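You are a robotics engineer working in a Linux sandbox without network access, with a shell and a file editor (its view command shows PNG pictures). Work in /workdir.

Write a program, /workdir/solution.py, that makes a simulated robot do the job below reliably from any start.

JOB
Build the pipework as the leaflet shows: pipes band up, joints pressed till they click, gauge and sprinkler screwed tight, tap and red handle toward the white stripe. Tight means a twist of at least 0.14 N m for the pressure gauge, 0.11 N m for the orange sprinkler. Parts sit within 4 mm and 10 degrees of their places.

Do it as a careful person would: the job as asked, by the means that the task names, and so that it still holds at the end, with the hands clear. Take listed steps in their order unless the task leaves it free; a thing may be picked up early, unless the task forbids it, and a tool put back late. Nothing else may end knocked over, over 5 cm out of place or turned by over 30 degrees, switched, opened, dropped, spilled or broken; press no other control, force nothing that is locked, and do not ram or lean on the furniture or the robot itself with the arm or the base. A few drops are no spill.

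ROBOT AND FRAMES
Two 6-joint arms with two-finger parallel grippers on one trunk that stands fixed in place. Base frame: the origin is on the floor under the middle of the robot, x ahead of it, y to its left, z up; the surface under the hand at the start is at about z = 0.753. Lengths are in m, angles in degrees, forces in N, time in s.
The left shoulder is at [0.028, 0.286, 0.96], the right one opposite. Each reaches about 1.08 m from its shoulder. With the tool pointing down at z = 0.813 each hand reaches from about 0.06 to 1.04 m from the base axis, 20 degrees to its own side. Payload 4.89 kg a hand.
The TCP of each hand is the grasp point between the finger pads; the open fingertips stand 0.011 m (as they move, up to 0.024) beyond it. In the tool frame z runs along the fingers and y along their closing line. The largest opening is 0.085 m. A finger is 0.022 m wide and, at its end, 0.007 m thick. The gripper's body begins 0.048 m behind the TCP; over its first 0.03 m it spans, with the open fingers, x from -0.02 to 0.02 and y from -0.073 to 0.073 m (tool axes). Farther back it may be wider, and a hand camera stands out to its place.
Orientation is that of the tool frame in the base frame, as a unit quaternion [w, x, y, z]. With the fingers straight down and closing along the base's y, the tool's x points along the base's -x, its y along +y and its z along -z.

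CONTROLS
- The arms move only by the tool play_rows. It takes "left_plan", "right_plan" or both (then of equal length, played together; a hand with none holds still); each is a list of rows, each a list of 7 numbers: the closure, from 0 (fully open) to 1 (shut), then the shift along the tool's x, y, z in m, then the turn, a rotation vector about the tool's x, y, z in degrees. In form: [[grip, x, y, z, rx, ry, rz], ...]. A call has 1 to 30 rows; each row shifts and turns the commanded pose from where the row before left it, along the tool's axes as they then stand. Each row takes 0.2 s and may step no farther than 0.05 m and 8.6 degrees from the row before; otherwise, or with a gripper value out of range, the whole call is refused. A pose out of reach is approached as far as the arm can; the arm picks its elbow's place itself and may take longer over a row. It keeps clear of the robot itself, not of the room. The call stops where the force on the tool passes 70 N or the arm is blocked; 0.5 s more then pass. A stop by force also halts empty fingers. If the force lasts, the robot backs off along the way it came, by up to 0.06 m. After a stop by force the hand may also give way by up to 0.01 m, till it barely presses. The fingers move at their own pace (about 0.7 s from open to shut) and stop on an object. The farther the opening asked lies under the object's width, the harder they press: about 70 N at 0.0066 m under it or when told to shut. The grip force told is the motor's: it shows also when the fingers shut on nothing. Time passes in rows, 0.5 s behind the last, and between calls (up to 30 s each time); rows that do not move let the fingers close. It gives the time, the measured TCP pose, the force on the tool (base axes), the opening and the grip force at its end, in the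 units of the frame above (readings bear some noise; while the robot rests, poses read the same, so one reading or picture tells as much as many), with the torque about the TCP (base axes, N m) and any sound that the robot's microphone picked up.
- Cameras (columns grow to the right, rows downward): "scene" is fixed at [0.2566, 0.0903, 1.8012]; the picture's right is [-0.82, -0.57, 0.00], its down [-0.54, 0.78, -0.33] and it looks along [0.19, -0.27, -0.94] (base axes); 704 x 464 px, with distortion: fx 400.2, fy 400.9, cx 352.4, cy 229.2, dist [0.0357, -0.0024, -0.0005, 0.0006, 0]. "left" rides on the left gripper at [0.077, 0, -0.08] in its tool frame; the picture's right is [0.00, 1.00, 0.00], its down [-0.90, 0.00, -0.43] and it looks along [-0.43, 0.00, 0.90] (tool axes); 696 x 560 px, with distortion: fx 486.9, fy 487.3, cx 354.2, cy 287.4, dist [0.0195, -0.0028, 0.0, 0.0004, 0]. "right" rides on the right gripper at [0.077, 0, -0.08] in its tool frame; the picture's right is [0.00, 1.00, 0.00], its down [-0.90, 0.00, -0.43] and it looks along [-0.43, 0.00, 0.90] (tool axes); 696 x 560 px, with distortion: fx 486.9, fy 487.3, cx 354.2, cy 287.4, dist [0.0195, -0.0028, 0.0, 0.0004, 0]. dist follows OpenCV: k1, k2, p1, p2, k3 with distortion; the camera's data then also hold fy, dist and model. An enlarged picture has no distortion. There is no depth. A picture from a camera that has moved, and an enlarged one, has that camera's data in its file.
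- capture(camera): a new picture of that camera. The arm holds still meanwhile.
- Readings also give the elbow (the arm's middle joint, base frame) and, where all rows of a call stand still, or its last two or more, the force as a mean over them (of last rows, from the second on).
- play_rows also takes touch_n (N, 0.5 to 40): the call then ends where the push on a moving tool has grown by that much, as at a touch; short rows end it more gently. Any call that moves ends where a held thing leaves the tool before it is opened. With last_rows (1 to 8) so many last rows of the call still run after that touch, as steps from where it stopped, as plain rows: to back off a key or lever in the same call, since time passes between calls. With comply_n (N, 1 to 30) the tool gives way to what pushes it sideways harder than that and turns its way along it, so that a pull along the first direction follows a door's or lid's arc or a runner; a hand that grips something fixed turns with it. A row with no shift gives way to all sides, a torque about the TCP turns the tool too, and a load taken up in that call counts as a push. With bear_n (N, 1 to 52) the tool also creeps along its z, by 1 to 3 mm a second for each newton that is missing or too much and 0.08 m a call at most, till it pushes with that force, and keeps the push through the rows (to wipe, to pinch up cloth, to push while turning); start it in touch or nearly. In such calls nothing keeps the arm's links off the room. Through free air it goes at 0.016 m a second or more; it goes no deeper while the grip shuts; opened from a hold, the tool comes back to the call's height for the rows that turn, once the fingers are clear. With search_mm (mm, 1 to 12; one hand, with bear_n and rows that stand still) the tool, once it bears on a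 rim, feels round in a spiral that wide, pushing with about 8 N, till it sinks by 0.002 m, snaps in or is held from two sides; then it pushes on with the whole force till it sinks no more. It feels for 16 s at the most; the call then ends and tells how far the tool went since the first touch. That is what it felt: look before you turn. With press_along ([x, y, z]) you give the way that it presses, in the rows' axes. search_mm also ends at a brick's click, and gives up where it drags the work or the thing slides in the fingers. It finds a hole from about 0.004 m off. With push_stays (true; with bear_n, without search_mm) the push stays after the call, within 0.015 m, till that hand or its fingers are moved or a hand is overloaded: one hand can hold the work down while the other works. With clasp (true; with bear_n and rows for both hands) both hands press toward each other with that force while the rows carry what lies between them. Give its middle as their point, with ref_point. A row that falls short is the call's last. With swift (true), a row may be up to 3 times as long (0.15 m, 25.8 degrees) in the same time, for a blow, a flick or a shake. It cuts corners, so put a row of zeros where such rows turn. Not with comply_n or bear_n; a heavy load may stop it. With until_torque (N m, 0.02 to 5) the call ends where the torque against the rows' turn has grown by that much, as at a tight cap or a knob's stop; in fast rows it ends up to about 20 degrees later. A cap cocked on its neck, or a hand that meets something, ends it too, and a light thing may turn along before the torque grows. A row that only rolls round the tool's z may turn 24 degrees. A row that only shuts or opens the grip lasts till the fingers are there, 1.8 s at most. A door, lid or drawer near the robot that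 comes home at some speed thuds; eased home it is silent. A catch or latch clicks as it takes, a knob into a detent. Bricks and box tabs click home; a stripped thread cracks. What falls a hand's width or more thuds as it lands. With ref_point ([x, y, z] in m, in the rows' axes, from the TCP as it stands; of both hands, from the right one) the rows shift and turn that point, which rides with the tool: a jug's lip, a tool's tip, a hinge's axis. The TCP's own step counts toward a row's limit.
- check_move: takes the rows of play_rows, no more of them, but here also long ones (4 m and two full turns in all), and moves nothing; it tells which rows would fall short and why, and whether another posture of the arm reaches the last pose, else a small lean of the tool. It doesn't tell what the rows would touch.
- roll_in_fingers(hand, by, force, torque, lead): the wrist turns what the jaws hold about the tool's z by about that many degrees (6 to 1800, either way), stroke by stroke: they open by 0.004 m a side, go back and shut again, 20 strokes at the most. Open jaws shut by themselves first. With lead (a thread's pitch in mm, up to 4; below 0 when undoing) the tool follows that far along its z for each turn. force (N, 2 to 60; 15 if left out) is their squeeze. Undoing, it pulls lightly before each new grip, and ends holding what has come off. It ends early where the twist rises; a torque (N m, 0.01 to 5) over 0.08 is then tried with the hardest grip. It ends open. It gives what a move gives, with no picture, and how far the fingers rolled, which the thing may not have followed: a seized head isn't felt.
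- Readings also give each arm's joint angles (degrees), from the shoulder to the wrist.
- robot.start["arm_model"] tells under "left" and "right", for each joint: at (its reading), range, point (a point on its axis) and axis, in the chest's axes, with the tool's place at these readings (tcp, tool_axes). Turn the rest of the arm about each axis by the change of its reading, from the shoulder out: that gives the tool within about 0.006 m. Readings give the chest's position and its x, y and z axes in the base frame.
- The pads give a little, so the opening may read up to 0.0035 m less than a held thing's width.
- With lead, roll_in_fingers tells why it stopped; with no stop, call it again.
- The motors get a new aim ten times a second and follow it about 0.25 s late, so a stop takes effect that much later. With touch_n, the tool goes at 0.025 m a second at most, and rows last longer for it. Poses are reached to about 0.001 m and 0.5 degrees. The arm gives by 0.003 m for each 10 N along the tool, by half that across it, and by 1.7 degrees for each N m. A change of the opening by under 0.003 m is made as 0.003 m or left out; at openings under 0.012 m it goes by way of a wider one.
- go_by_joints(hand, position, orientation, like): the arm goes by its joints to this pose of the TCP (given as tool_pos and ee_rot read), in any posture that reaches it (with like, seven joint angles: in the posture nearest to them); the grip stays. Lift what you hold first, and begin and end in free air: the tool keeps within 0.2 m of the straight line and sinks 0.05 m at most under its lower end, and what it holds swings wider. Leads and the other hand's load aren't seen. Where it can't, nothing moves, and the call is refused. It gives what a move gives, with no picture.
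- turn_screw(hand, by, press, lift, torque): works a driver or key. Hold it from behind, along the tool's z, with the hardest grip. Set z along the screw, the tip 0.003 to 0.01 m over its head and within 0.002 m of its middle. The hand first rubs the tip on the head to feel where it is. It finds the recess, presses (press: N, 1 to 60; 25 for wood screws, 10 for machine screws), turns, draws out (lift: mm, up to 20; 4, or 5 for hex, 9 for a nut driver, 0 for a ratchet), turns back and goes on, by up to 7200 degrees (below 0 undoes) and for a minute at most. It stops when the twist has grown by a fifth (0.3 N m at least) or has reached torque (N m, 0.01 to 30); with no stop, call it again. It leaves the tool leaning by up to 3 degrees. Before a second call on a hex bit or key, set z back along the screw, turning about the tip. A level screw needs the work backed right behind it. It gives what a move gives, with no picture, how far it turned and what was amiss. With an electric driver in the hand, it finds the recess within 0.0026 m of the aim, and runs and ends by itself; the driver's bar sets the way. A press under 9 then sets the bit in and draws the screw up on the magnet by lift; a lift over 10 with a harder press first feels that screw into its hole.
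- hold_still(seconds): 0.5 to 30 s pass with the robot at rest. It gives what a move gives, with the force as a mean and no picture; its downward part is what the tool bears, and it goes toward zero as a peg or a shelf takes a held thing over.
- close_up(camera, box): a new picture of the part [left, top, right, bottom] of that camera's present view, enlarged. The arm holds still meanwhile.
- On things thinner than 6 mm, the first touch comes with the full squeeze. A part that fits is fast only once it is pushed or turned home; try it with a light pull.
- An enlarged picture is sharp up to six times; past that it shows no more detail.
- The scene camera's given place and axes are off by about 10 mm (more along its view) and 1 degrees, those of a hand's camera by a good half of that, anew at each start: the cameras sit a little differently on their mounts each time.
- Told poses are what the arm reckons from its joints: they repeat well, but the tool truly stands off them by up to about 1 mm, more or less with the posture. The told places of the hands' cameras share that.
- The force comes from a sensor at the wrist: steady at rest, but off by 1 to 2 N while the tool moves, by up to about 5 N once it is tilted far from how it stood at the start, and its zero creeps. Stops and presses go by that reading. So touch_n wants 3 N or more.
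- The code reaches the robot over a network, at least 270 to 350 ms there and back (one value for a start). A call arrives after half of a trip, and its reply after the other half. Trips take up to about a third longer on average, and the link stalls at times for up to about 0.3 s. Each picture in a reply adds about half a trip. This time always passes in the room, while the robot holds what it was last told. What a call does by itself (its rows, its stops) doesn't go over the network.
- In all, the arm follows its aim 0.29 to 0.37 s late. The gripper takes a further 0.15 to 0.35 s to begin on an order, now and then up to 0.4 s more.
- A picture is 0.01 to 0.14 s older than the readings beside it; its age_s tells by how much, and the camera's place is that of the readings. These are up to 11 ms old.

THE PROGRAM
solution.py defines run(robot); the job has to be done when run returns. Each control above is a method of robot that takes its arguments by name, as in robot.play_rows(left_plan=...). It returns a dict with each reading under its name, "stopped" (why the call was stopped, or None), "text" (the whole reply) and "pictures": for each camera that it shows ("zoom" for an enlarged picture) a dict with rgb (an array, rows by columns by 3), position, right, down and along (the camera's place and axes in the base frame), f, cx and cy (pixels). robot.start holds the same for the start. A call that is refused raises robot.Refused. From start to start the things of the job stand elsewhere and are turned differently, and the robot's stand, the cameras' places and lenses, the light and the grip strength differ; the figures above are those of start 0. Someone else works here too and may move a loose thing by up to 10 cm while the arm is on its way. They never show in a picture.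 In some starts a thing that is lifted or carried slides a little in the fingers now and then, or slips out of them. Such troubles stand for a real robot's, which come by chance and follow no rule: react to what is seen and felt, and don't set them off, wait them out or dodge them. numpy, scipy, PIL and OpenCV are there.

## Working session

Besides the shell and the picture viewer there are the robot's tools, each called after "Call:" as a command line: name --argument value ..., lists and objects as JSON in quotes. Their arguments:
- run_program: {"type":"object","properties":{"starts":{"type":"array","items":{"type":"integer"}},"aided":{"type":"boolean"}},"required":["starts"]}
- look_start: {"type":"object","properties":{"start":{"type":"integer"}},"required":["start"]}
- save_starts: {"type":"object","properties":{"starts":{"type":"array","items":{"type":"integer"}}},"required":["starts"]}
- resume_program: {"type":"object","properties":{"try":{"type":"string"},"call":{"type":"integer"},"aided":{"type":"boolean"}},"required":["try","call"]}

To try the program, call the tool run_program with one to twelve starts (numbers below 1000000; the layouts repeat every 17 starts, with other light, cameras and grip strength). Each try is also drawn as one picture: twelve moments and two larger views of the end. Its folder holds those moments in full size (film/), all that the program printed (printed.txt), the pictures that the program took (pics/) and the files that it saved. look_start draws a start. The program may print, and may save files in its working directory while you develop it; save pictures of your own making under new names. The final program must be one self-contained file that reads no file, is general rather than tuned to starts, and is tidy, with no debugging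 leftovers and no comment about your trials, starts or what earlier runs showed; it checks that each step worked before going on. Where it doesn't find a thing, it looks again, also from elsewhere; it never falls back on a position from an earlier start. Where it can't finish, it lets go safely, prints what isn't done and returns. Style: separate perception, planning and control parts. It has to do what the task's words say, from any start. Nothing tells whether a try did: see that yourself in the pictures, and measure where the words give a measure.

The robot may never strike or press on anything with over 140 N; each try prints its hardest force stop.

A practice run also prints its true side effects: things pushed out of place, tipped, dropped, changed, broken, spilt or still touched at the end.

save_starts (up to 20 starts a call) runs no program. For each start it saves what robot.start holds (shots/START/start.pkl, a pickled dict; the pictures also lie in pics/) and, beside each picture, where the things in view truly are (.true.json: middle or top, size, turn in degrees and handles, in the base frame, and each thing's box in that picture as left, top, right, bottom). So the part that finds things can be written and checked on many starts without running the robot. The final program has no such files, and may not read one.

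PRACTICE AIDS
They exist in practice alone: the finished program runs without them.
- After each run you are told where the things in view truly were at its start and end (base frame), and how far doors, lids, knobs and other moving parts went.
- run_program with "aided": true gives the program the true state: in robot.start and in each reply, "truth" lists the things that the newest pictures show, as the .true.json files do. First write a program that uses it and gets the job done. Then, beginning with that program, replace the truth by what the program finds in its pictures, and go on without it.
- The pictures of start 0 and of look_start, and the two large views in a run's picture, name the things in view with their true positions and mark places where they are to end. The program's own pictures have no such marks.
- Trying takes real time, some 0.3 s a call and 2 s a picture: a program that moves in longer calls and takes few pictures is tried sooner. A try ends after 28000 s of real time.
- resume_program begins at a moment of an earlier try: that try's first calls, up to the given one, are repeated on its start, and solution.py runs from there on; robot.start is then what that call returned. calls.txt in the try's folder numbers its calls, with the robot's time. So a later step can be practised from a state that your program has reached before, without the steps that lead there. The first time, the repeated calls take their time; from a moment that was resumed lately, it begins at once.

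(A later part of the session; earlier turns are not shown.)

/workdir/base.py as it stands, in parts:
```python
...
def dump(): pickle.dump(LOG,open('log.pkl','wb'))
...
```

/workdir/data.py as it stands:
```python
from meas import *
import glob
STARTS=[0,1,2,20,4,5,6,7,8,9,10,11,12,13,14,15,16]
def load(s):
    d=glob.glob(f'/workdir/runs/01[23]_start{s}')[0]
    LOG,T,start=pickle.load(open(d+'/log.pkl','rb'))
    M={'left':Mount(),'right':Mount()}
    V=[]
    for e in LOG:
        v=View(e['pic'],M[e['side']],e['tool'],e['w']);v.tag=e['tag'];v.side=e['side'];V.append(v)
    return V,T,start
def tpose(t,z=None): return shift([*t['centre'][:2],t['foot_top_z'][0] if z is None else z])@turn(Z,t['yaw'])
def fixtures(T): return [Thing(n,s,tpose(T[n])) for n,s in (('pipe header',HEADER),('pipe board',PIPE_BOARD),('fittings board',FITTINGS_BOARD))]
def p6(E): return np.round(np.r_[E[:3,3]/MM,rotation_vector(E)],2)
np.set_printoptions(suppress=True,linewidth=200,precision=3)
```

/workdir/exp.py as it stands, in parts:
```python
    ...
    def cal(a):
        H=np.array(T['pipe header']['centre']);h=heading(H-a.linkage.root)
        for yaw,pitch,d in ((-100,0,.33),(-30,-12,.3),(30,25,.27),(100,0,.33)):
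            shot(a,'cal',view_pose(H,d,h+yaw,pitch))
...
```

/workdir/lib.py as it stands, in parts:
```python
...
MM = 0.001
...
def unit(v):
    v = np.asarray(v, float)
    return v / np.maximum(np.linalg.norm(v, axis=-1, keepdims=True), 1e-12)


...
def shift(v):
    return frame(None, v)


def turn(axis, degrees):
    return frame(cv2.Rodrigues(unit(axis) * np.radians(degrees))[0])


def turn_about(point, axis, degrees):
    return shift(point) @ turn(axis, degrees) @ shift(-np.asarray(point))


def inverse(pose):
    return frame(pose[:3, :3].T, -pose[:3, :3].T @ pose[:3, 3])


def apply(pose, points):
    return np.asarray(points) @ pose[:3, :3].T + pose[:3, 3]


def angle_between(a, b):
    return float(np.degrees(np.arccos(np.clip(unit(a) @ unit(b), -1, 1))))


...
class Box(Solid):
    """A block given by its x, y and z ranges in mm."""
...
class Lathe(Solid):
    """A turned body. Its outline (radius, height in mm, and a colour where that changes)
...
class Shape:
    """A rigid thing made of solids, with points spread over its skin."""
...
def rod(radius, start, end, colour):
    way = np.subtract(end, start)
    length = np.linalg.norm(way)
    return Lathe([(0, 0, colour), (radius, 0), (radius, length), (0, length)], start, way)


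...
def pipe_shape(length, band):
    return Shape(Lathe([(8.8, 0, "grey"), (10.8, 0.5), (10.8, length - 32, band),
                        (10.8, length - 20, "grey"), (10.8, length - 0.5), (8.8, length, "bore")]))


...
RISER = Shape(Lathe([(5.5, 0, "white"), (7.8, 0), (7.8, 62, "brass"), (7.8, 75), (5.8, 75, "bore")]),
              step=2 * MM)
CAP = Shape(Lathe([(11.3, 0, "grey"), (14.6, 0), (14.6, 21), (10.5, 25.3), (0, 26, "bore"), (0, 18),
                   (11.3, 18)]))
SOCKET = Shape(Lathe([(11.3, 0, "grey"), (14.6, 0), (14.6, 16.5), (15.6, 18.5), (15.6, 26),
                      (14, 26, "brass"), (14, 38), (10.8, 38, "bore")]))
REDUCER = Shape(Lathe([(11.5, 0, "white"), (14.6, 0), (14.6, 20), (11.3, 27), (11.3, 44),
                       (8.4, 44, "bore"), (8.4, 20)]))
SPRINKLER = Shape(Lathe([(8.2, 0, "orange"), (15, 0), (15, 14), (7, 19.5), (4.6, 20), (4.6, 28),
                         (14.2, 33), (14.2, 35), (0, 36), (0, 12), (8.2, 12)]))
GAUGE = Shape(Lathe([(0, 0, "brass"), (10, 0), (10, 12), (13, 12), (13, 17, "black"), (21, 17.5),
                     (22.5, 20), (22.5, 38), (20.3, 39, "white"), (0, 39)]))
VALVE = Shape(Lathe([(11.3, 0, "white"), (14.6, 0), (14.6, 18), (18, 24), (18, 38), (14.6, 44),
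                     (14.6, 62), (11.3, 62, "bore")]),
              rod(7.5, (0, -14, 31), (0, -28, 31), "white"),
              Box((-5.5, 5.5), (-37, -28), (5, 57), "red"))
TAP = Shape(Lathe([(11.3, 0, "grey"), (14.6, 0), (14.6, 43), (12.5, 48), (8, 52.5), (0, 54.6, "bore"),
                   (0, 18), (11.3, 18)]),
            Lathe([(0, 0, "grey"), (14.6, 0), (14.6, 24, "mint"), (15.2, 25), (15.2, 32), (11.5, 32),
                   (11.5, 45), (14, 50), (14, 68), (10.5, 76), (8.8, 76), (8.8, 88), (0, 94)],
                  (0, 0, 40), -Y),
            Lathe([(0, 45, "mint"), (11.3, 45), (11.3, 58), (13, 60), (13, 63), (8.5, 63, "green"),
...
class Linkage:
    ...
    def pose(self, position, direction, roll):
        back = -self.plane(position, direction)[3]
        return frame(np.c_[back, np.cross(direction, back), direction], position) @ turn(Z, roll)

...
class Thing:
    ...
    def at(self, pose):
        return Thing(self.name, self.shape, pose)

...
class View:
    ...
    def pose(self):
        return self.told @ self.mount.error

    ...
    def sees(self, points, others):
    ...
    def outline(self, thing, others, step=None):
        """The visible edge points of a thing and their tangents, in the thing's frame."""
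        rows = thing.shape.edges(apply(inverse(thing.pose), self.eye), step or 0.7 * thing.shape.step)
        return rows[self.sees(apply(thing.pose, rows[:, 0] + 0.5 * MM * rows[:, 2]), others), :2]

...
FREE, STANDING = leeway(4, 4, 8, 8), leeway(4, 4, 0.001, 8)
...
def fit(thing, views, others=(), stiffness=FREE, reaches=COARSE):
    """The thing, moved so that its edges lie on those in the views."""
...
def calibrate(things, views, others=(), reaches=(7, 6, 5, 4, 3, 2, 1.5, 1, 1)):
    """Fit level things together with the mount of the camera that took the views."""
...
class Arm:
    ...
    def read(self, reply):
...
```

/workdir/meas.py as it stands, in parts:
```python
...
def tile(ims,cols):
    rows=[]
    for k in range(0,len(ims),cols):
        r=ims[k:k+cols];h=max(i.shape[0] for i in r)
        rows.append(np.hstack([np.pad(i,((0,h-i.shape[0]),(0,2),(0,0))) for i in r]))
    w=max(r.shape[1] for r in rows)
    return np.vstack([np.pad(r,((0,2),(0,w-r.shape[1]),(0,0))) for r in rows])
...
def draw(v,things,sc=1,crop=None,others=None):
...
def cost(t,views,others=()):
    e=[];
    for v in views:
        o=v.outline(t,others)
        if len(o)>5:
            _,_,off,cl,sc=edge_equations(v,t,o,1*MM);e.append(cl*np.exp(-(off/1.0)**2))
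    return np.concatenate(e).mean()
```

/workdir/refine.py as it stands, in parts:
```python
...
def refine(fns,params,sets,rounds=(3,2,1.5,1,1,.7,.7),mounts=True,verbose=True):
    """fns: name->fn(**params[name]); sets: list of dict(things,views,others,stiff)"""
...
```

```bash
cd /workdir && cat >> data.py <<'EOF'
def shapes():
    import lib
    return {'red-banded pipe':pipe_shape(80,'red'),'blue-banded pipe':pipe_shape(70,'blue'),'green-banded pipe':pipe_shape(110,'green'),'black-banded pipe':pipe_shape(95,'black'),'yellow-banded pipe':pipe_shape(60,'yellow'),
 'thin riser pipe':RISER,'white stop valve':VALVE,'elbow tap':TAP,'pressure gauge':GAUGE,'pipe end cap':CAP,'threaded socket':SOCKET,'white reducer':REDUCER,'orange sprinkler':SPRINKLER}
SH=shapes()
def tthing(t):
    sh=SH[t['name']];R=turn(Z,t['yaw'])@turn(X,t['tilt'] if t['tilt']>3 else 0)
    return Thing(t['name'],sh,shift(t['centre'])@R@shift(-sh.middle))
def loadcal(s):
    V,T,st=load(s);C=pickle.load(open('/workdir/cal.pkl','rb'))[s]
    for v in V: v.mount.error=C[v.side]
    H,PB,FB=fixtures(T)
    return V,T,[H.at(C['H']),PB.at(C['PB']),FB.at(C['FB'])]
EOF
cat > r3.py <<'EOF'
from data import *
C={}
for s in STARTS:
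    V,T,st=load(s);H,PB,FB=fixtures(T);c=C[s]={}
    for side,b,k in (('left',PB,'PB'),('right',FB,'FB')):
        vs=[v for v in V if v.side==side and v.tag!='pads']
        a=calibrate([H,b],vs);a=calibrate(a,vs,reaches=[1]*6);c[side]=vs[0].mount.error;c[k]=a[1].pose;c['H']=a[0].pose
        print(s,side,np.round((a[0].pose-H.pose)[:3,3]/MM,1),np.round((a[1].pose-b.pose)[:3,3]/MM,1),end='   ')
    print()
pickle.dump(C,open('cal.pkl','wb'))
EOF
export OMP_NUM_THREADS=1; python3 r3.py; python3 -c "
from data import *
V,T,F=loadcal(10)
P=[tthing(T[n]) for n in SH if 'pipe' in n and 'cap' not in n]
vs=[v for v in V if v.tag=='pipes']
P2=[fit(p,vs,[F[1]]+[q for q in P if q is not p]) for p in P]
for p,q in zip(P,P2): print(p.name,p6(inverse(p.pose)@q.pose),apply(inverse(F[1].pose),q.pose[:3,3])/MM)
cv2.imwrite('v/a.png',tile([draw(vs[1],P2+[F[1]],4,(p.middle+[0,0,.01],230)) for p in P2],3))
"
```

```text
0 left [ 0.3  0.1 -0.1] [-0.2 -0.  -0.3]   0 right [-0.9 -0.3 -0.5] [-0.4  0.1 -0.9]   
1 left [-1.2 -0.6 -1.1] [-0.4 -0.5 -0.7]   1 right [-0.7 -0.5  0.2] [-0.2  0.  -0.3]   
2 left [ 0.1  0.5 -0.3] [-0.1  0.  -0.7]   2 right [-0.6  1.1  0. ] [ 0.2  1.2 -0.6]   
20 left [ 0.2  1.1 -0.6] [-0.9  0.7 -0.4]   20 right [ 0.4  0.7 -0.2] [ 0.5 -0.2 -0.5]   
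4 left [ 0.8  0.5 -0. ] [ 0.2  0.  -0.2]   4 right [ 1.2 -0.   1.1] [ 0.3 -1.2  0.5]   
5 left [-0.3 -0.3 -0.8] [ 0.  -0.7 -0.9]   5 right [ 0.2  0.  -0.2] [ 0.3 -0.8 -0.2]   
6 left [-0.8 -0.4 -0.2] [-0.5  0.  -0.2]   6 right [-0.4 -0.8  0.5] [ 0.  -0.4 -0. ]   
7 left [ 0.8  0.5 -0.1] [0.4 1.4 0.3]   7 right [ 0.2 -0.3 -0.2] [-0.6  0.  -0.7]   
8 left [-0.6  0.8 -2.9] [-0.9  0.4 -3. ]   8 right [-0.5  1.1  0.3] [-0.4  1.   0.1]   
9 left [-0.4 -0.1 -0.8] [-0.5  0.2 -0.9]   9 right [-0.  -0.5 -0.8] [ 0.  -0.8 -0.4]   
10 left [ 0.4 -0.3 -0.1] [ 0.4 -0.  -0.3]   10 right [0.1 0.1 0.1] [0.5 0.2 0.1]   
11 left [-0.7 -1.1 -0.8] [-0.4  0.1 -1. ]   11 right [ 0.3 -0.2 -0.4] [-0.  -0.3 -0.6]   
12 left [ 0.9 -0.7 -0.4] [ 0.4 -0.7 -0.8]   12 right [ 1.  -0.6 -0.1] [ 1.  -0.9 -0.1]   
13 left [-0.1 -0.  -0.2] [-0.4  0.5 -0. ]   13 right [ 1.  -0.1  0.2] [ 0.5 -0.4 -0.1]   
14 left [-1.  -1.2  0.1] [-0.4 -0.6  0. ]   14 right [-0.8 -0.3 -0.2] [ 0.1 -0.7 -0. ]   
15 left [ 0.1  0.7 -0.3] [-0.1  0.1 -0.6]   15 right [ 0.3  0.3 -0.7] [ 1.1 -0.4 -0.5]   
16 left [ 0.1 -0.4 -0.4] [-0.3 -0.5 -0.5]   16 right [-0.1 -0.6 -1.5] [ 0.2  0.  -1.5]   
red-banded pipe [ 0.22  1.26 -0.34  0.36 -0.11  0.  ] [ 70.183 -49.705  10.99 ]
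blue-banded pipe [ 0.3   1.31 -0.01  0.45  0.06 -0.  ] [70.006 50.565 11.31 ]
green-banded pipe [-0.2   0.91  0.2   0.1   0.23 -0.  ] [-70.526  50.162  11.542]
black-banded pipe [ 0.51  0.21 -0.6   0.11 -0.13  0.  ] [  0.068 -50.164  11.242]
yellow-banded pipe [-0.46  0.94 -0.46  0.27  0.22 -0.  ] [-70.534 -50.029  10.891]
thin riser pipe [-0.37 -0.29  0.12 -0.7   0.21  0.  ] [-0.096 49.349 11.953]
```

View /workdir/v/a.png

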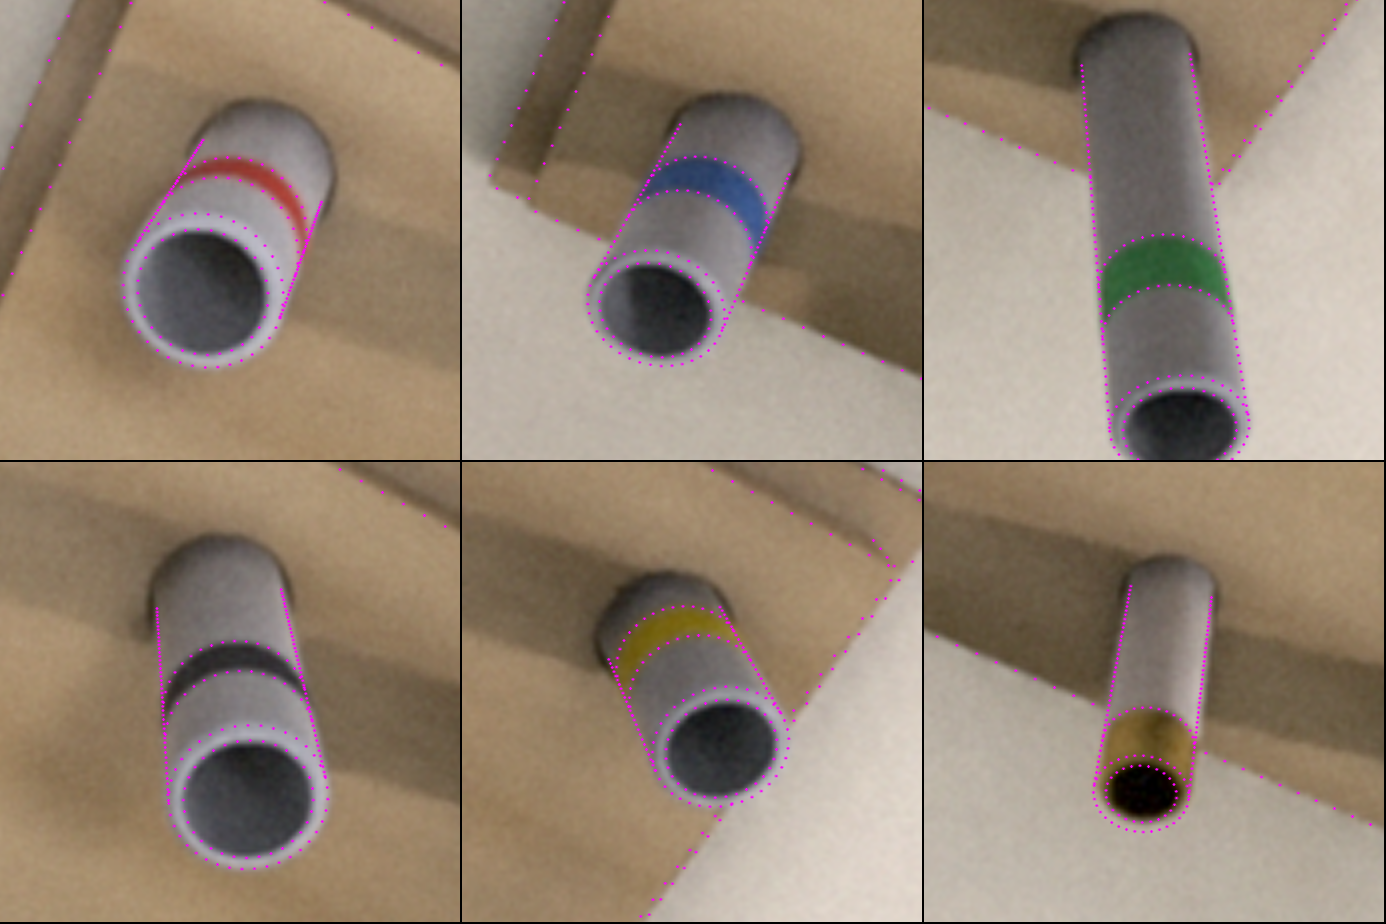

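```bash
cd /workdir && export OMP_NUM_THREADS=1; cat > r4.py <<'EOF'
from data import *
G={};ims=[]
for s in STARTS:
    V,T,F=loadcal(s)
    P=[tthing(T[n]) for n in SH];G[s]={}
    line=''
    for p in P:
        vs=[v for v in V if v.tag==('pipes' if 'pipe' in p.name and 'cap' not in p.name else 'fit')]
        oth=F[1:]+[q for q in P if q is not p and np.linalg.norm(q.middle-p.middle)<.15]
        cands=[p]
        if 3<T[p.name]['tilt']<85: cands=[p.at(turn_about(p.middle,Z,a)@p.pose) for a in range(0,360,20)]
        q=max((fit(c,vs,oth) for c in cands),key=lambda q:cost(q,vs,oth));G[s][p.name]=q.pose
        if vs[0].tag=='fit':
            line+=f" {p.name.split()[-1][:4]} {cost(q,vs,oth):.2f} {np.round((q.middle-p.middle)/MM,1)} {angle_between(q.axis,Z):.0f}/{T[p.name]['tilt']}|"
            if s in (10,4,7): ims.append(draw(vs[1],[q],4 if 'tap' not in p.name else 1.6,(q.middle,135),oth))
    print(s,line)
pickle.dump(G,open('gt.pkl','wb'))
cv2.imwrite('v/a.png',tile(ims,7))
EOF
python3 r4.py | sed 's/  */ /g'
```

```text
0 valv 0.51 [ 0.3 0.5 -1.1] 1/0| tap 0.37 [ 0.2 0.4 -2.1] 1/1| gaug 0.65 [-0.4 0. 0. ] 1/0| cap 0.74 [-0.5 0.5 -0.5] 0/0| sock 0.47 [-0.6 -0. 1.1] 73/71| redu 0.54 [-0.2 0.6 -0.4] 96/97| spri 0.54 [-0.9 0.2 -1.9] 1/0|
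1 valv 0.50 [ 0.4 -0.4 -0.6] 1/0| tap 0.33 [ 0.2 -0.2 -1.1] 1/1| gaug 0.70 [ 0.1 -0.7 0.5] 1/0| cap 0.65 [-0.7 -0.5 -0.4] 1/0| sock 0.48 [ 0.1 0. -0.5] 92/90| redu 0.61 [-0.7 -0.1 0.6] 97/97| spri 0.26 [ 2. 1.6 -0.4] 88/93|
2 valv 0.49 [ 0.4 1.1 -0.5] 1/0| tap 0.35 [-0.3 0.7 -2.1] 1/1| gaug 0.66 [0.2 0.6 0.8] 1/0| cap 0.71 [-0.4 1.1 0.2] 1/0| sock 0.45 [-0.1 0.9 -1.1] 1/0| redu 0.66 [0.2 1.1 0.9] 94/97| spri 0.54 [-0.2 0.8 -0.1] 2/0|
20 valv 0.51 [ 0.5 0.4 -0.7] 1/0| tap 0.37 [ 0.5 0.2 -2.5] 0/1| gaug 0.64 [ 0.2 -0.4 0.6] 2/0| cap 0.71 [ 0.1 0. -0.1] 0/0| sock 0.58 [-0.1 -0.2 -0.5] 91/90| redu 0.21 [-1. -1. -5.6] 95/97| spri 0.56 [ 0.2 -0.6 -0.4] 1/0|
4 valv 0.40 [ 1.1 -0.9 1.4] 0/0| tap 0.31 [ 0.4 -0.8 -0.3] 1/1| gaug 0.53 [ 0.7 -1.8 1.9] 3/0| cap 0.64 [ 0.2 -0.6 1.5] 1/0| sock 0.41 [ 0.1 -1.2 -0. ] 92/90| redu 0.26 [ 1. -1.1 -1.8] 95/97| spri 0.44 [ 0.3 -1. 1. ] 0/0|
5 valv 0.52 [ 0.9 -0.6 -0.6] 1/0| tap 0.37 [ 0.6 0. -2. ] 0/1| gaug 0.72 [0.1 0. 0.6] 1/0| cap 0.70 [-0. 0. 0.] 0/0| sock 0.58 [ 0.4 -0.6 -0.1] 91/90| redu 0.67 [ 0.6 -0.3 -0.5] 96/97| spri 0.57 [-0.2 -0.8 -0.4] 1/0|
6 valv 0.49 [ 0.2 -0.3 0.1] 1/0| tap 0.36 [-0. -0.2 -1. ] 1/1| gaug 0.67 [ 0.6 -0.9 0.3] 1/0| cap 0.71 [-0.6 -0.1 0.6] 1/0| sock 0.48 [-0.2 -0.7 -0.1] 1/0| redu 0.63 [ 0. -1.1 0. ] 97/97| spri 0.52 [-0.1 -0.9 0.3] 1/0|
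7 valv 0.51 [ 0.7 0.1 -0.9] 1/0| tap 0.35 [-0.1 -0.2 -2.3] 1/1| gaug 0.70 [ 0.3 -0.2 0.5] 1/0| cap 0.73 [-0.5 0.3 -0.4] 1/0| sock 0.46 [-0.1 -0.2 -1.5] 0/0| redu 0.23 [-0.1 -1.7 -6.9] 99/97| spri 0.47 [-0.3 -0.3 -0.5] 24/25|
8 valv 0.52 [-0.5 0.8 -0.5] 0/0| tap 0.39 [-0.1 0.3 -2. ] 0/1| gaug 0.71 [ 0. -0.1 -0. ] 1/0| cap 0.69 [-0.7 0.6 0.5] 0/0| sock 0.59 [-0.5 0.4 -0.9] 90/90| redu 0.69 [-0.3 0.8 0.3] 95/97| spri 0.54 [-0.9 0.2 0.4] 1/0|
9 valv 0.51 [ 1. -0.1 -1. ] 1/0| tap 0.36 [ 0.1 -0.1 -1. ] 0/1| gaug 0.75 [ 0. -0.4 0.1] 1/0| cap 0.76 [ 0.4 -0.4 -1.3] 0/0| sock 0.56 [ 0.2 -0.5 -0.2] 90/90| redu 0.62 [-0.7 0.2 0.5] 94/97| spri 0.56 [ 0.3 -0.2 -1.3] 1/0|
10 valv 0.44 [1.1 0.2 0.3] 1/0| tap 0.32 [ 0.7 0.5 -1.3] 0/1| gaug 0.64 [ 0.3 -0.3 1.3] 2/0| cap 0.59 [ 0.4 -0.3 0. ] 0/0| sock 0.53 [0.6 0.4 0.6] 92/90| redu 0.46 [ 0.6 -0.2 0.6] 95/97| spri 0.20 [ 2.5 -1.4 -1.3] 90/93|
11 valv 0.50 [ 0.1 -0.3 -0.7] 1/0| tap 0.36 [ 0.4 -0.2 -2.2] 1/1| gaug 0.74 [-0. -0.4 -0.5] 1/0| cap 0.71 [ 0.3 0.6 -0.4] 1/0| sock 0.46 [-0.2 0.2 -1.5] 72/73| redu 0.73 [ 0.1 0.4 -0.7] 97/97| spri 0.44 [-1.2 -0.2 -0.5] 90/93|
12 valv 0.49 [ 1. -0.8 -0.2] 1/0| tap 0.35 [ 0.9 -0.5 -1.3] 1/1| gaug 0.70 [ 1.3 -1.6 0.9] 1/0| cap 0.69 [ 1. -0.7 -0.2] 0/0| sock 0.54 [ 1.1 -1. 0.5] 90/90| redu 0.61 [ 0.9 -0.4 0.9] 97/97| spri 0.50 [ 1. -1.2 -0.5] 1/0|
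13 valv 0.49 [ 1.3 -0.4 0.2] 1/0| tap 0.37 [ 0.7 0.1 -1.1] 0/1| gaug 0.72 [ 0.8 -0.1 0.4] 1/0| cap 0.73 [ 0.8 -0.6 0.5] 1/0| sock 0.58 [ 0.2 -0. -0.4] 89/90| redu 0.61 [0.3 0.5 0.2] 97/97| spri 0.58 [ 0.2 -0.5 0.9] 1/0|
14 valv 0.54 [ 0.4 -0.2 -0.9] 1/0| tap 0.37 [-0.1 0.1 -2.4] 1/1| gaug 0.72 [-0.8 -0.2 0.5] 0/0| cap 0.79 [-0.4 -0.4 -1.2] 1/0| sock 0.56 [-0.5 -0.4 0. ] 90/90| redu 0.67 [-0.1 0.4 -0.4] 96/97| spri 0.27 [ 0.9 -0.1 1.1] 92/93|
15 valv 0.52 [ 0.4 0.5 -0.9] 1/0| tap 0.37 [ 0.5 0.7 -1.4] 1/1| gaug 0.72 [1. 0.3 0.2] 1/0| cap 0.77 [-0. 0.1 -1.4] 1/0| sock 0.66 [ 0.4 -0.5 -0.5] 91/90| redu 0.65 [ 0.3 0.3 -0.1] 98/97| spri 0.50 [ 0.5 0.4 -0.4] 91/93|
16 valv 0.50 [ 0.5 0. -1.9] 1/0| tap 0.35 [ 0. 0.3 -2.5] 1/1| gaug 0.64 [ 0. -0.7 -0.6] 2/0| cap 0.77 [-0.2 0. -2.2] 1/0| sock 0.47 [ 0.1 -0.3 -1.5] 90/90| redu 0.19 [0.4 3.4 0.9] 98/97| spri 0.57 [ 0.6 -0.5 -1.2] 1/0|
```

View /workdir/v/a.png

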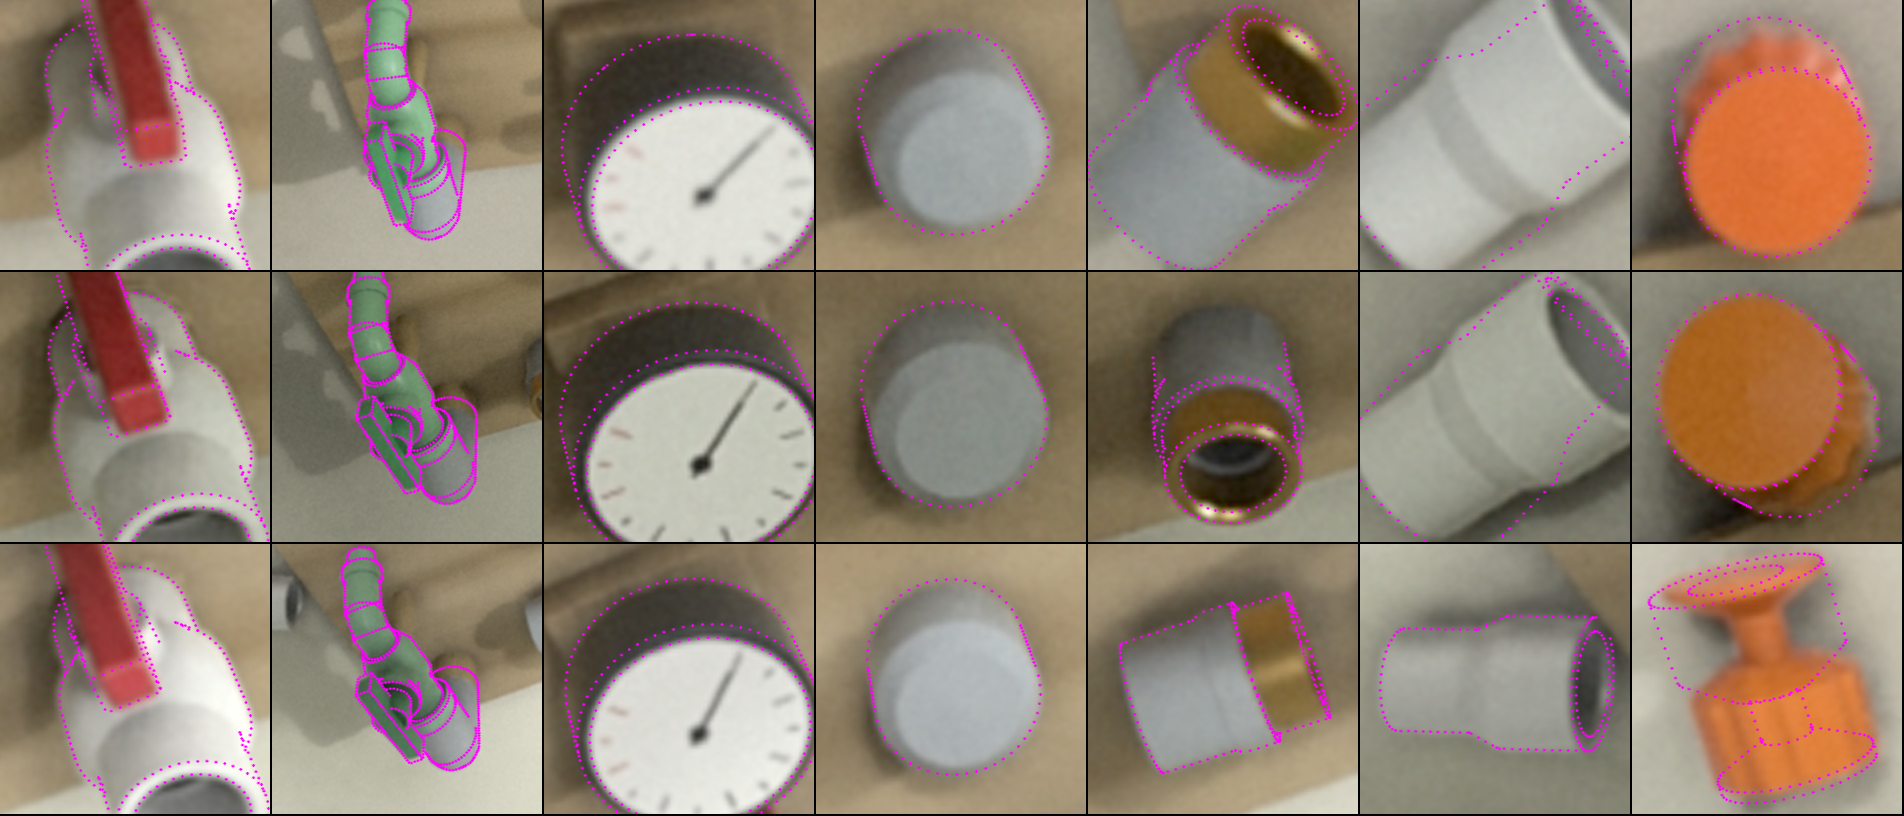

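```bash
cd /workdir && export OMP_NUM_THREADS=1; sed -i "s/if 3<T\[p.name\]\['tilt'\]<85: cands=.*/if 3<T[p.name]['tilt']: cands=[p.at(turn_about(p.middle,Z,a)@p.pose) for a in range(0,360,20 if T[p.name]['tilt']<85 else 90)]/" r4.py; python3 r4.py >/dev/null; python3 -c "
from data import *
G=pickle.load(open('gt.pkl','rb'))
ims=[]
best=[]
for s in STARTS:
    V,T,F=loadcal(s);P=G[s]['elbow tap']
    for v in V:
        e=apply(inverse(P),v.eye)-[0,-.04,.04]
        if v.side=='right' and v.sees(apply(P,[[0,.02,0],[0,-.11,0],[0,0,.06]]),[]).all(): best.append((abs(unit(e)[0])/np.linalg.norm(e),s,v,P))
best.sort(key=lambda x:-x[0])
for q,s,v,P in best[:4]:
    p=dict(rgb=v.rgb,right=v.pose[:3,0],down=v.pose[:3,1],along=v.pose[:3,2],position=v.eye,f=v.focal[0],fy=v.focal[1],cx=v.lens[0,2],cy=v.lens[1,2])
    t=Thing('t',TAP,P);print(q,s,apply(inverse(P),v.eye))
    ims+=[draw(v,[],2.2,(t.middle,230)),draw(v,[t],2.2,(t.middle,230))]
cv2.imwrite('v/a.png',tile(ims,4))
L=pickle.load(open('runs/004_start6/log.pkl','rb'));print(type(L),len(L),L[0].keys() if isinstance(L[0],dict) else type(L[0]))
"
```

```text
1.5594683758864802 1 [-0.243 -0.117  0.341]
1.5481734434314918 11 [-0.232 -0.129  0.337]
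1.5460297386184696 15 [-0.242 -0.123  0.342]
1.529738874768551 7 [-0.222 -0.144  0.331]
<class 'list'> 68 dict_keys(['tag', 'side', 'p', 'R', 'w', 'pic', 'truth', 'readings'])
```

View /workdir/v/a.png

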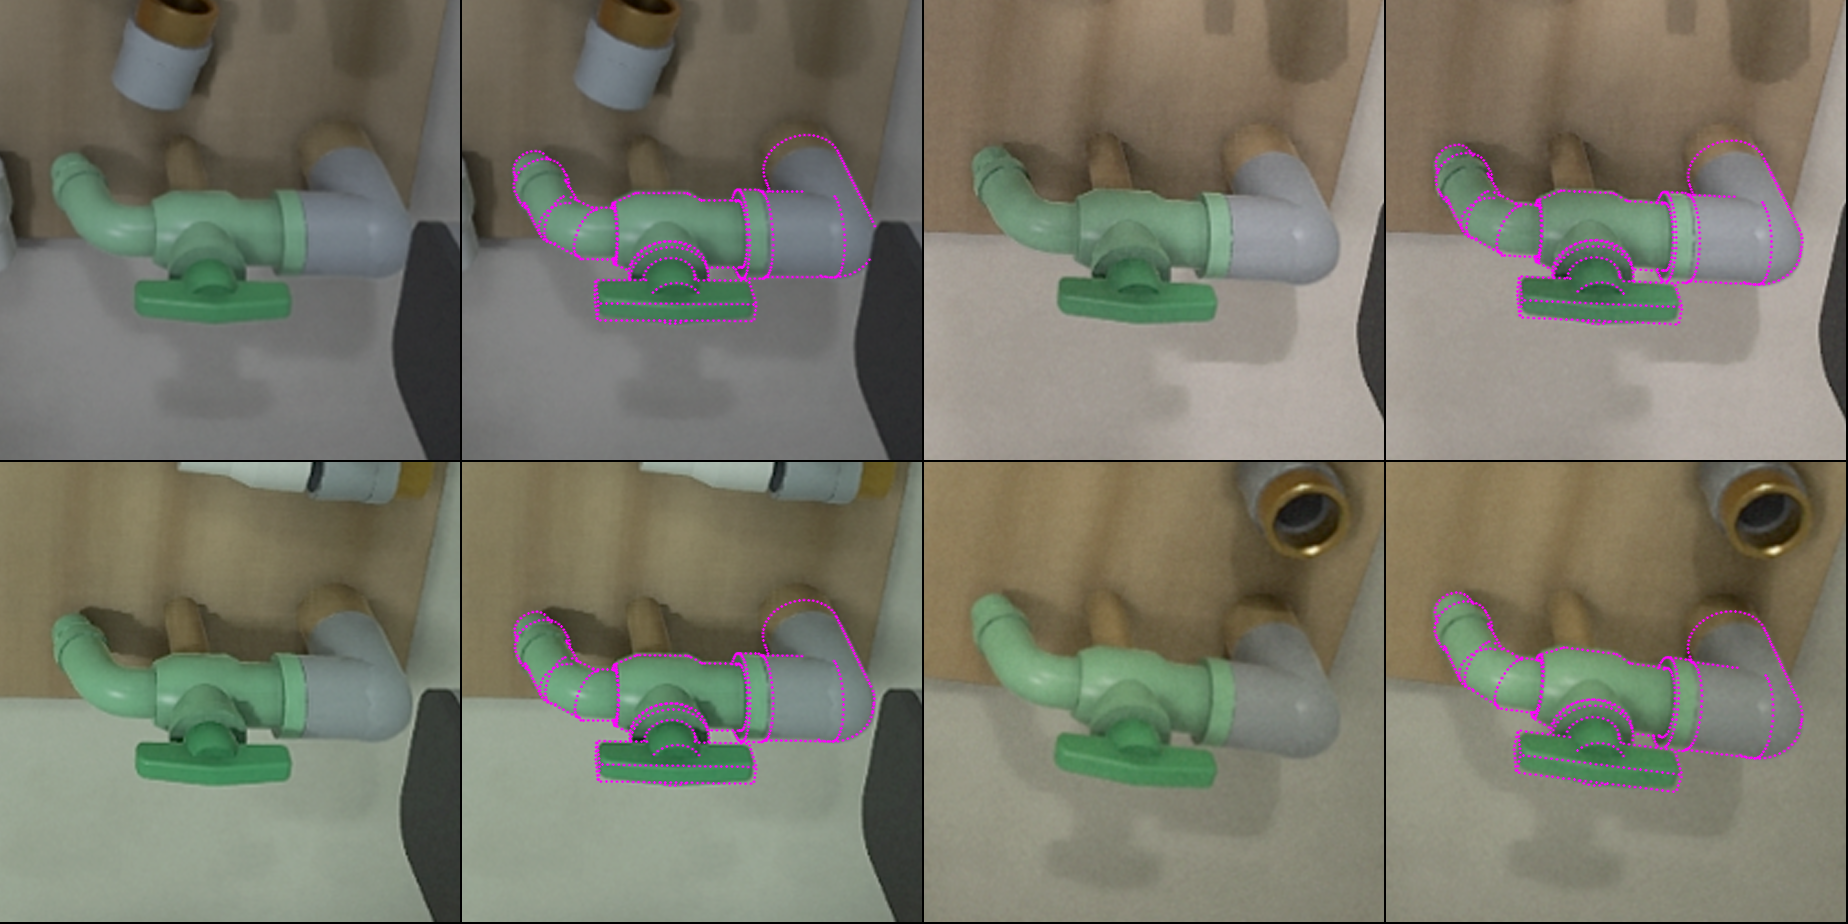

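```bash
cd /workdir && export OMP_NUM_THREADS=1; cat > r5.py <<'EOF'
from refine import *
import sys
def dome(r,z,sign=1,n=3): 
    o=[(r*np.cos(a),z+sign*r*np.sin(a)) for a in np.radians([0,30,60,90])];o[-1]=(0,o[-1][1])
    return o if sign>0 else o[::-1]
def col(o,c): return [(*o[0],c)]+o[1:]
def tap(h,c0,c1,rc,rn,b0,rb,b1,b2,rs,hy,hw,hl,h0,h1,nr,n1,sy,sz,sa,my,mz,rr):
    return Shape(Lathe([(11,0,'grey'),(14.6,0),*dome(14.6,h),(0,18,'bore'),(11,18)]),
      Lathe([(0,-8,'grey'),(12,-4),(14.6,0),(14.6,c0,'mint'),(rc,c0+1),(rc,c1),(rn,c1),(rn,b0),(rb,b0+5),(rb,b1),(10.5,b2),(rs,b2),*dome(rs,84)],(0,0,h),-Y),
      Lathe([(0,h,'mint'),(11.3,h),(11.3,n1-5),(nr,n1-3),(nr,n1),(8.5,n1,'green'),(8,h0+5),(0,h0+8)],(0,hy,0)),
      Box((-hw,hw),(hy-hl,hy+hl),(h0,h1),'green'),
      Lathe(col(dome(rs,0,-1)+dome(rs,np.hypot(my+84,mz-h)),'mint'),(0,-84,h),(0,my+84,mz-h)),
      Lathe([(0,0,'mint'),(7,0),(8,10),(rr,10),(rr,15),(rs,16),*dome(rs,28)],(0,sy,sz),(0,sa/30,1)))
def valve(r,ri,rm,z0,z1,H,hw,y0,y1,h0,h1):
    return Shape(Lathe([(ri,0,'white'),(r,0),(r,z0),(rm,z1),(rm,H-z1),(r,H-z0),(r,H),(ri,H,'bore')]),rod(7.5,(0,-14,31),(0,-28,31),'white'),Box((-hw,hw),(y0,y1),(h0,h1),'red'))
def socket(r,ri,rc,zc,zb,rb,H,rt): return Shape(Lathe([(ri,0,'grey'),(r,0),(r,zc),(rc,zc+2),(rc,zb),(rb,zb,'brass'),(rb,H),(rt,H,'bore')]))
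def reducer(ri,r,z0,z1,r2,H,rt): return Shape(Lathe([(ri,0,'white'),(r,0),(r,z0),(r2,z1),(r2,H),(rt,H,'bore'),(rt,20)]))
def sprinkler(ri,r,z0,rn,z1,z2,rd,z3,z4): return Shape(Lathe([(ri,0,'orange'),(r,0),(r,z0),(7,z1-.5),(rn,z1),(rn,z2),(rd,z3),(rd,z4),(0,36),(0,12),(ri,12)]))
def gauge(r,z1,rf): return Shape(Lathe([(0,0,'brass'),(10,0),(10,12),(13,12),(13,17,'black'),(21,17.5),(r,20),(r,z1),(rf,39,'white'),(0,39)]))
def cap(r,z,r2,z2): return Shape(Lathe([(11,0,'grey'),(r,0),(r,z),(r2,z2),(0,26,'bore'),(0,18),(11,18)]))
FN={'elbow tap':tap,'white stop valve':valve,'threaded socket':socket,'white reducer':reducer,'orange sprinkler':sprinkler,'pressure gauge':gauge,'pipe end cap':cap}
P={'elbow tap':dict(h=32.6,c0=23,c1=32,rc=15.2,rn=11.5,b0=45,rb=14,b1=68,b2=76,rs=8.8,hy=-60,hw=3.5,hl=24.5,h0=60.6,h1=71.6,nr=13,n1=55.6,sy=-104,sz=-7.4,sa=8.7,my=-95,mz=24,rr=10),
'white stop valve':dict(r=14.6,ri=11.3,rm=18,z0=18,z1=24,H=62,hw=5.5,y0=-37,y1=-28,h0=5,h1=57),
'threaded socket':dict(r=14.6,ri=11.3,rc=15.6,zc=16.5,zb=26,rb=14,H=38,rt=10.8),
'white reducer':dict(ri=11.5,r=14.6,z0=20,z1=27,r2=11.3,H=44,rt=8.4),
'orange sprinkler':dict(ri=8.2,r=14.5,z0=14,rn=4.6,z1=20,z2=28,rd=14.2,z3=33,z4=35),
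'pressure gauge':dict(r=22.5,z1=38,rf=20.3),'pipe end cap':dict(r=14.6,z=21,r2=10.5,z2=25.3)}
G=pickle.load(open('gt.pkl','rb'));D={}
for s in STARTS:
    V,T,F=loadcal(s);vs=[v for v in V if v.tag=='fit']
    for v in vs: v.rgb=None
    D[s]=(vs,F)
for n in FN:
    sets=[dict(things=[Thing(n,SH[n],G[s][n]@shift([0,0,.0074*('tap' in n)]))],views=D[s][0],stiff=FREE*10,others=[D[s][1][2]]*('tap' not in n)+[Thing(m,SH[m],G[s][m]) for m in FN if m!=n]) for s in STARTS]
    refine(FN,{n:P[n]},sets,rounds=(2,2,1.5,1.5,1,1,1,1),mounts=False)
EOF
time python3 r5.py
```

```text
elbow tap h=33.14(0.08) c0=25.85(0.06) c1=33.64(0.04) rc=14.60(0.04) rn=11.56(0.03) b0=45.28(0.13) rb=14.22(0.03) b1=70.17(0.15) b2=76.52(0.06) rs=8.83(0.02) hy=-60.48(0.06) hw=3.85(0.02) hl=24.39(0.03) h0=63.41(0.11) h1=72.24(0.11) nr=12.77(0.03) n1=56.99(0.11) sy=-105.54(0.06) sz=-4.44(0.13) sa=9.43(0.12) my=-95.13(0.10) mz=28.08(0.17) rr=9.77(0.04)
quality [0.49 0.49 0.5  0.5  0.45 0.51 0.48 0.48 0.52 0.5  0.47 0.5  0.5  0.49 0.51 0.51 0.48]
white stop valve r=14.56(0.01) ri=10.98(0.01) rm=18.07(0.02) z0=17.13(0.27) z1=22.11(0.13) H=60.54(0.11) hw=4.53(0.02) y0=-36.09(0.03) y1=-26.47(0.04) h0=5.03(0.22) h1=53.52(0.15)
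quality [0.62 0.62 0.63 0.62 0.52 0.66 0.62 0.65 0.66 0.63 0.59 0.62 0.61 0.61 0.64 0.65 0.62]Traceback (most recent call last):
  File "/workdir/r5.py", line 35, in <module>
    refine(FN,{n:P[n]},sets,rounds=(2,2,1.5,1.5,1,1,1,1),mounts=False)
    ~~~~~~^^^^^^^^^^^^^^^^^^^^^^^^^^^^^^^^^^^^^^^^^^^^^^^^^^^^^^^^^^^^
  File "/workdir/refine.py", line 32, in refine
    A,B,off,cl,sc=(np.concatenate(x) for x in zip(*terms))
    ^^^^^^^^^^^^^
ValueError: not enough values to unpack (expected 5, got 0)

real	0m50.948s
user	0m51.816s
sys	0m0.396s
```

```bash
cd /workdir && export OMP_NUM_THREADS=1; python3 - <<'EOF'
s=open('r5.py').read()
s=s.replace("def valve(r,ri,rm,z0,z1,H,hw,y0,y1,h0,h1)","def valve(r,ri,rm,z0,z1,hw,y0,y1,h0,h1,H=62)").replace("z1=24,H=62,","z1=24,")
s=s.replace("for n in FN:\n","for n in list(FN)[1:]:\n    P[n]={k:v+.0137*(i+1) for i,(k,v) in enumerate(P[n].items())}\n")
s=s.replace("for s in STARTS]\n    refine","for s in STARTS]\n    sets=[x for x in sets if sum(len(v.outline(x['things'][0],x['others']))>30 for v in x['views'])>2]\n    refine")
open('r5.py','w').write(s)
EOF
time python3 r5.py
```

```text
white stop valve r=14.51(0.01) ri=10.97(0.01) rm=18.09(0.02) z0=18.50(0.30) z1=22.88(0.12) hw=4.53(0.02) y0=-36.17(0.03) y1=-26.51(0.04) h0=6.15(0.21) h1=55.08(0.10)
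quality [0.62 0.61 0.62 0.64 0.51 0.65 0.61 0.64 0.65 0.62 0.59 0.61 0.61 0.61 0.64 0.64 0.62]
threaded socket r=14.46(0.03) ri=12.67(0.09) rc=15.36(0.03) zc=15.94(0.18) zb=26.22(0.03) rb=13.67(0.03) H=37.76(0.04) rt=10.51(0.04)
quality [0.51 0.52 0.44 0.6  0.44 0.6  0.48 0.45 0.61 0.58 0.56 0.51 0.55 0.61 0.61 0.67 0.48]
white reducer ri=13.36(0.07) r=14.48(0.02) z0=18.13(0.19) z1=27.24(0.20) r2=11.51(0.02) H=44.09(0.03) rt=10.22(0.11)
quality [0.6  0.64 0.66 0.59 0.59 0.69 0.7  0.59 0.74 0.69 0.51 0.78 0.67 0.69 0.69 0.69 0.56]
orange sprinkler ri=7.79(0.09) r=14.63(0.02) z0=15.52(0.07) rn=4.40(0.08) z1=20.04(0.11) z2=27.72(0.10) rd=13.94(0.02) z3=33.02(0.06) z4=33.39(0.07)
quality [0.6  0.5  0.64 0.61 0.53 0.6  0.63 0.57 0.63 0.62 0.44 0.52 0.6  0.64 0.49 0.55 0.58]
pressure gauge r=22.53(0.01) z1=38.22(0.07) rf=20.33(0.01)
quality [0.67 0.71 0.67 0.69 0.58 0.72 0.68 0.71 0.75 0.74 0.65 0.74 0.69 0.72 0.72 0.71 0.65]
pipe end cap r=14.52(0.02) z=19.55(0.19) r2=10.54(0.45) z2=25.36(0.45)
quality [0.78 0.68 0.74 0.74 0.64 0.74 0.73 0.75 0.75 0.71 0.64 0.74 0.72 0.76 0.75 0.74 0.7 ]
real	0m23.712s
user	0m24.649s
sys	0m0.352s
```

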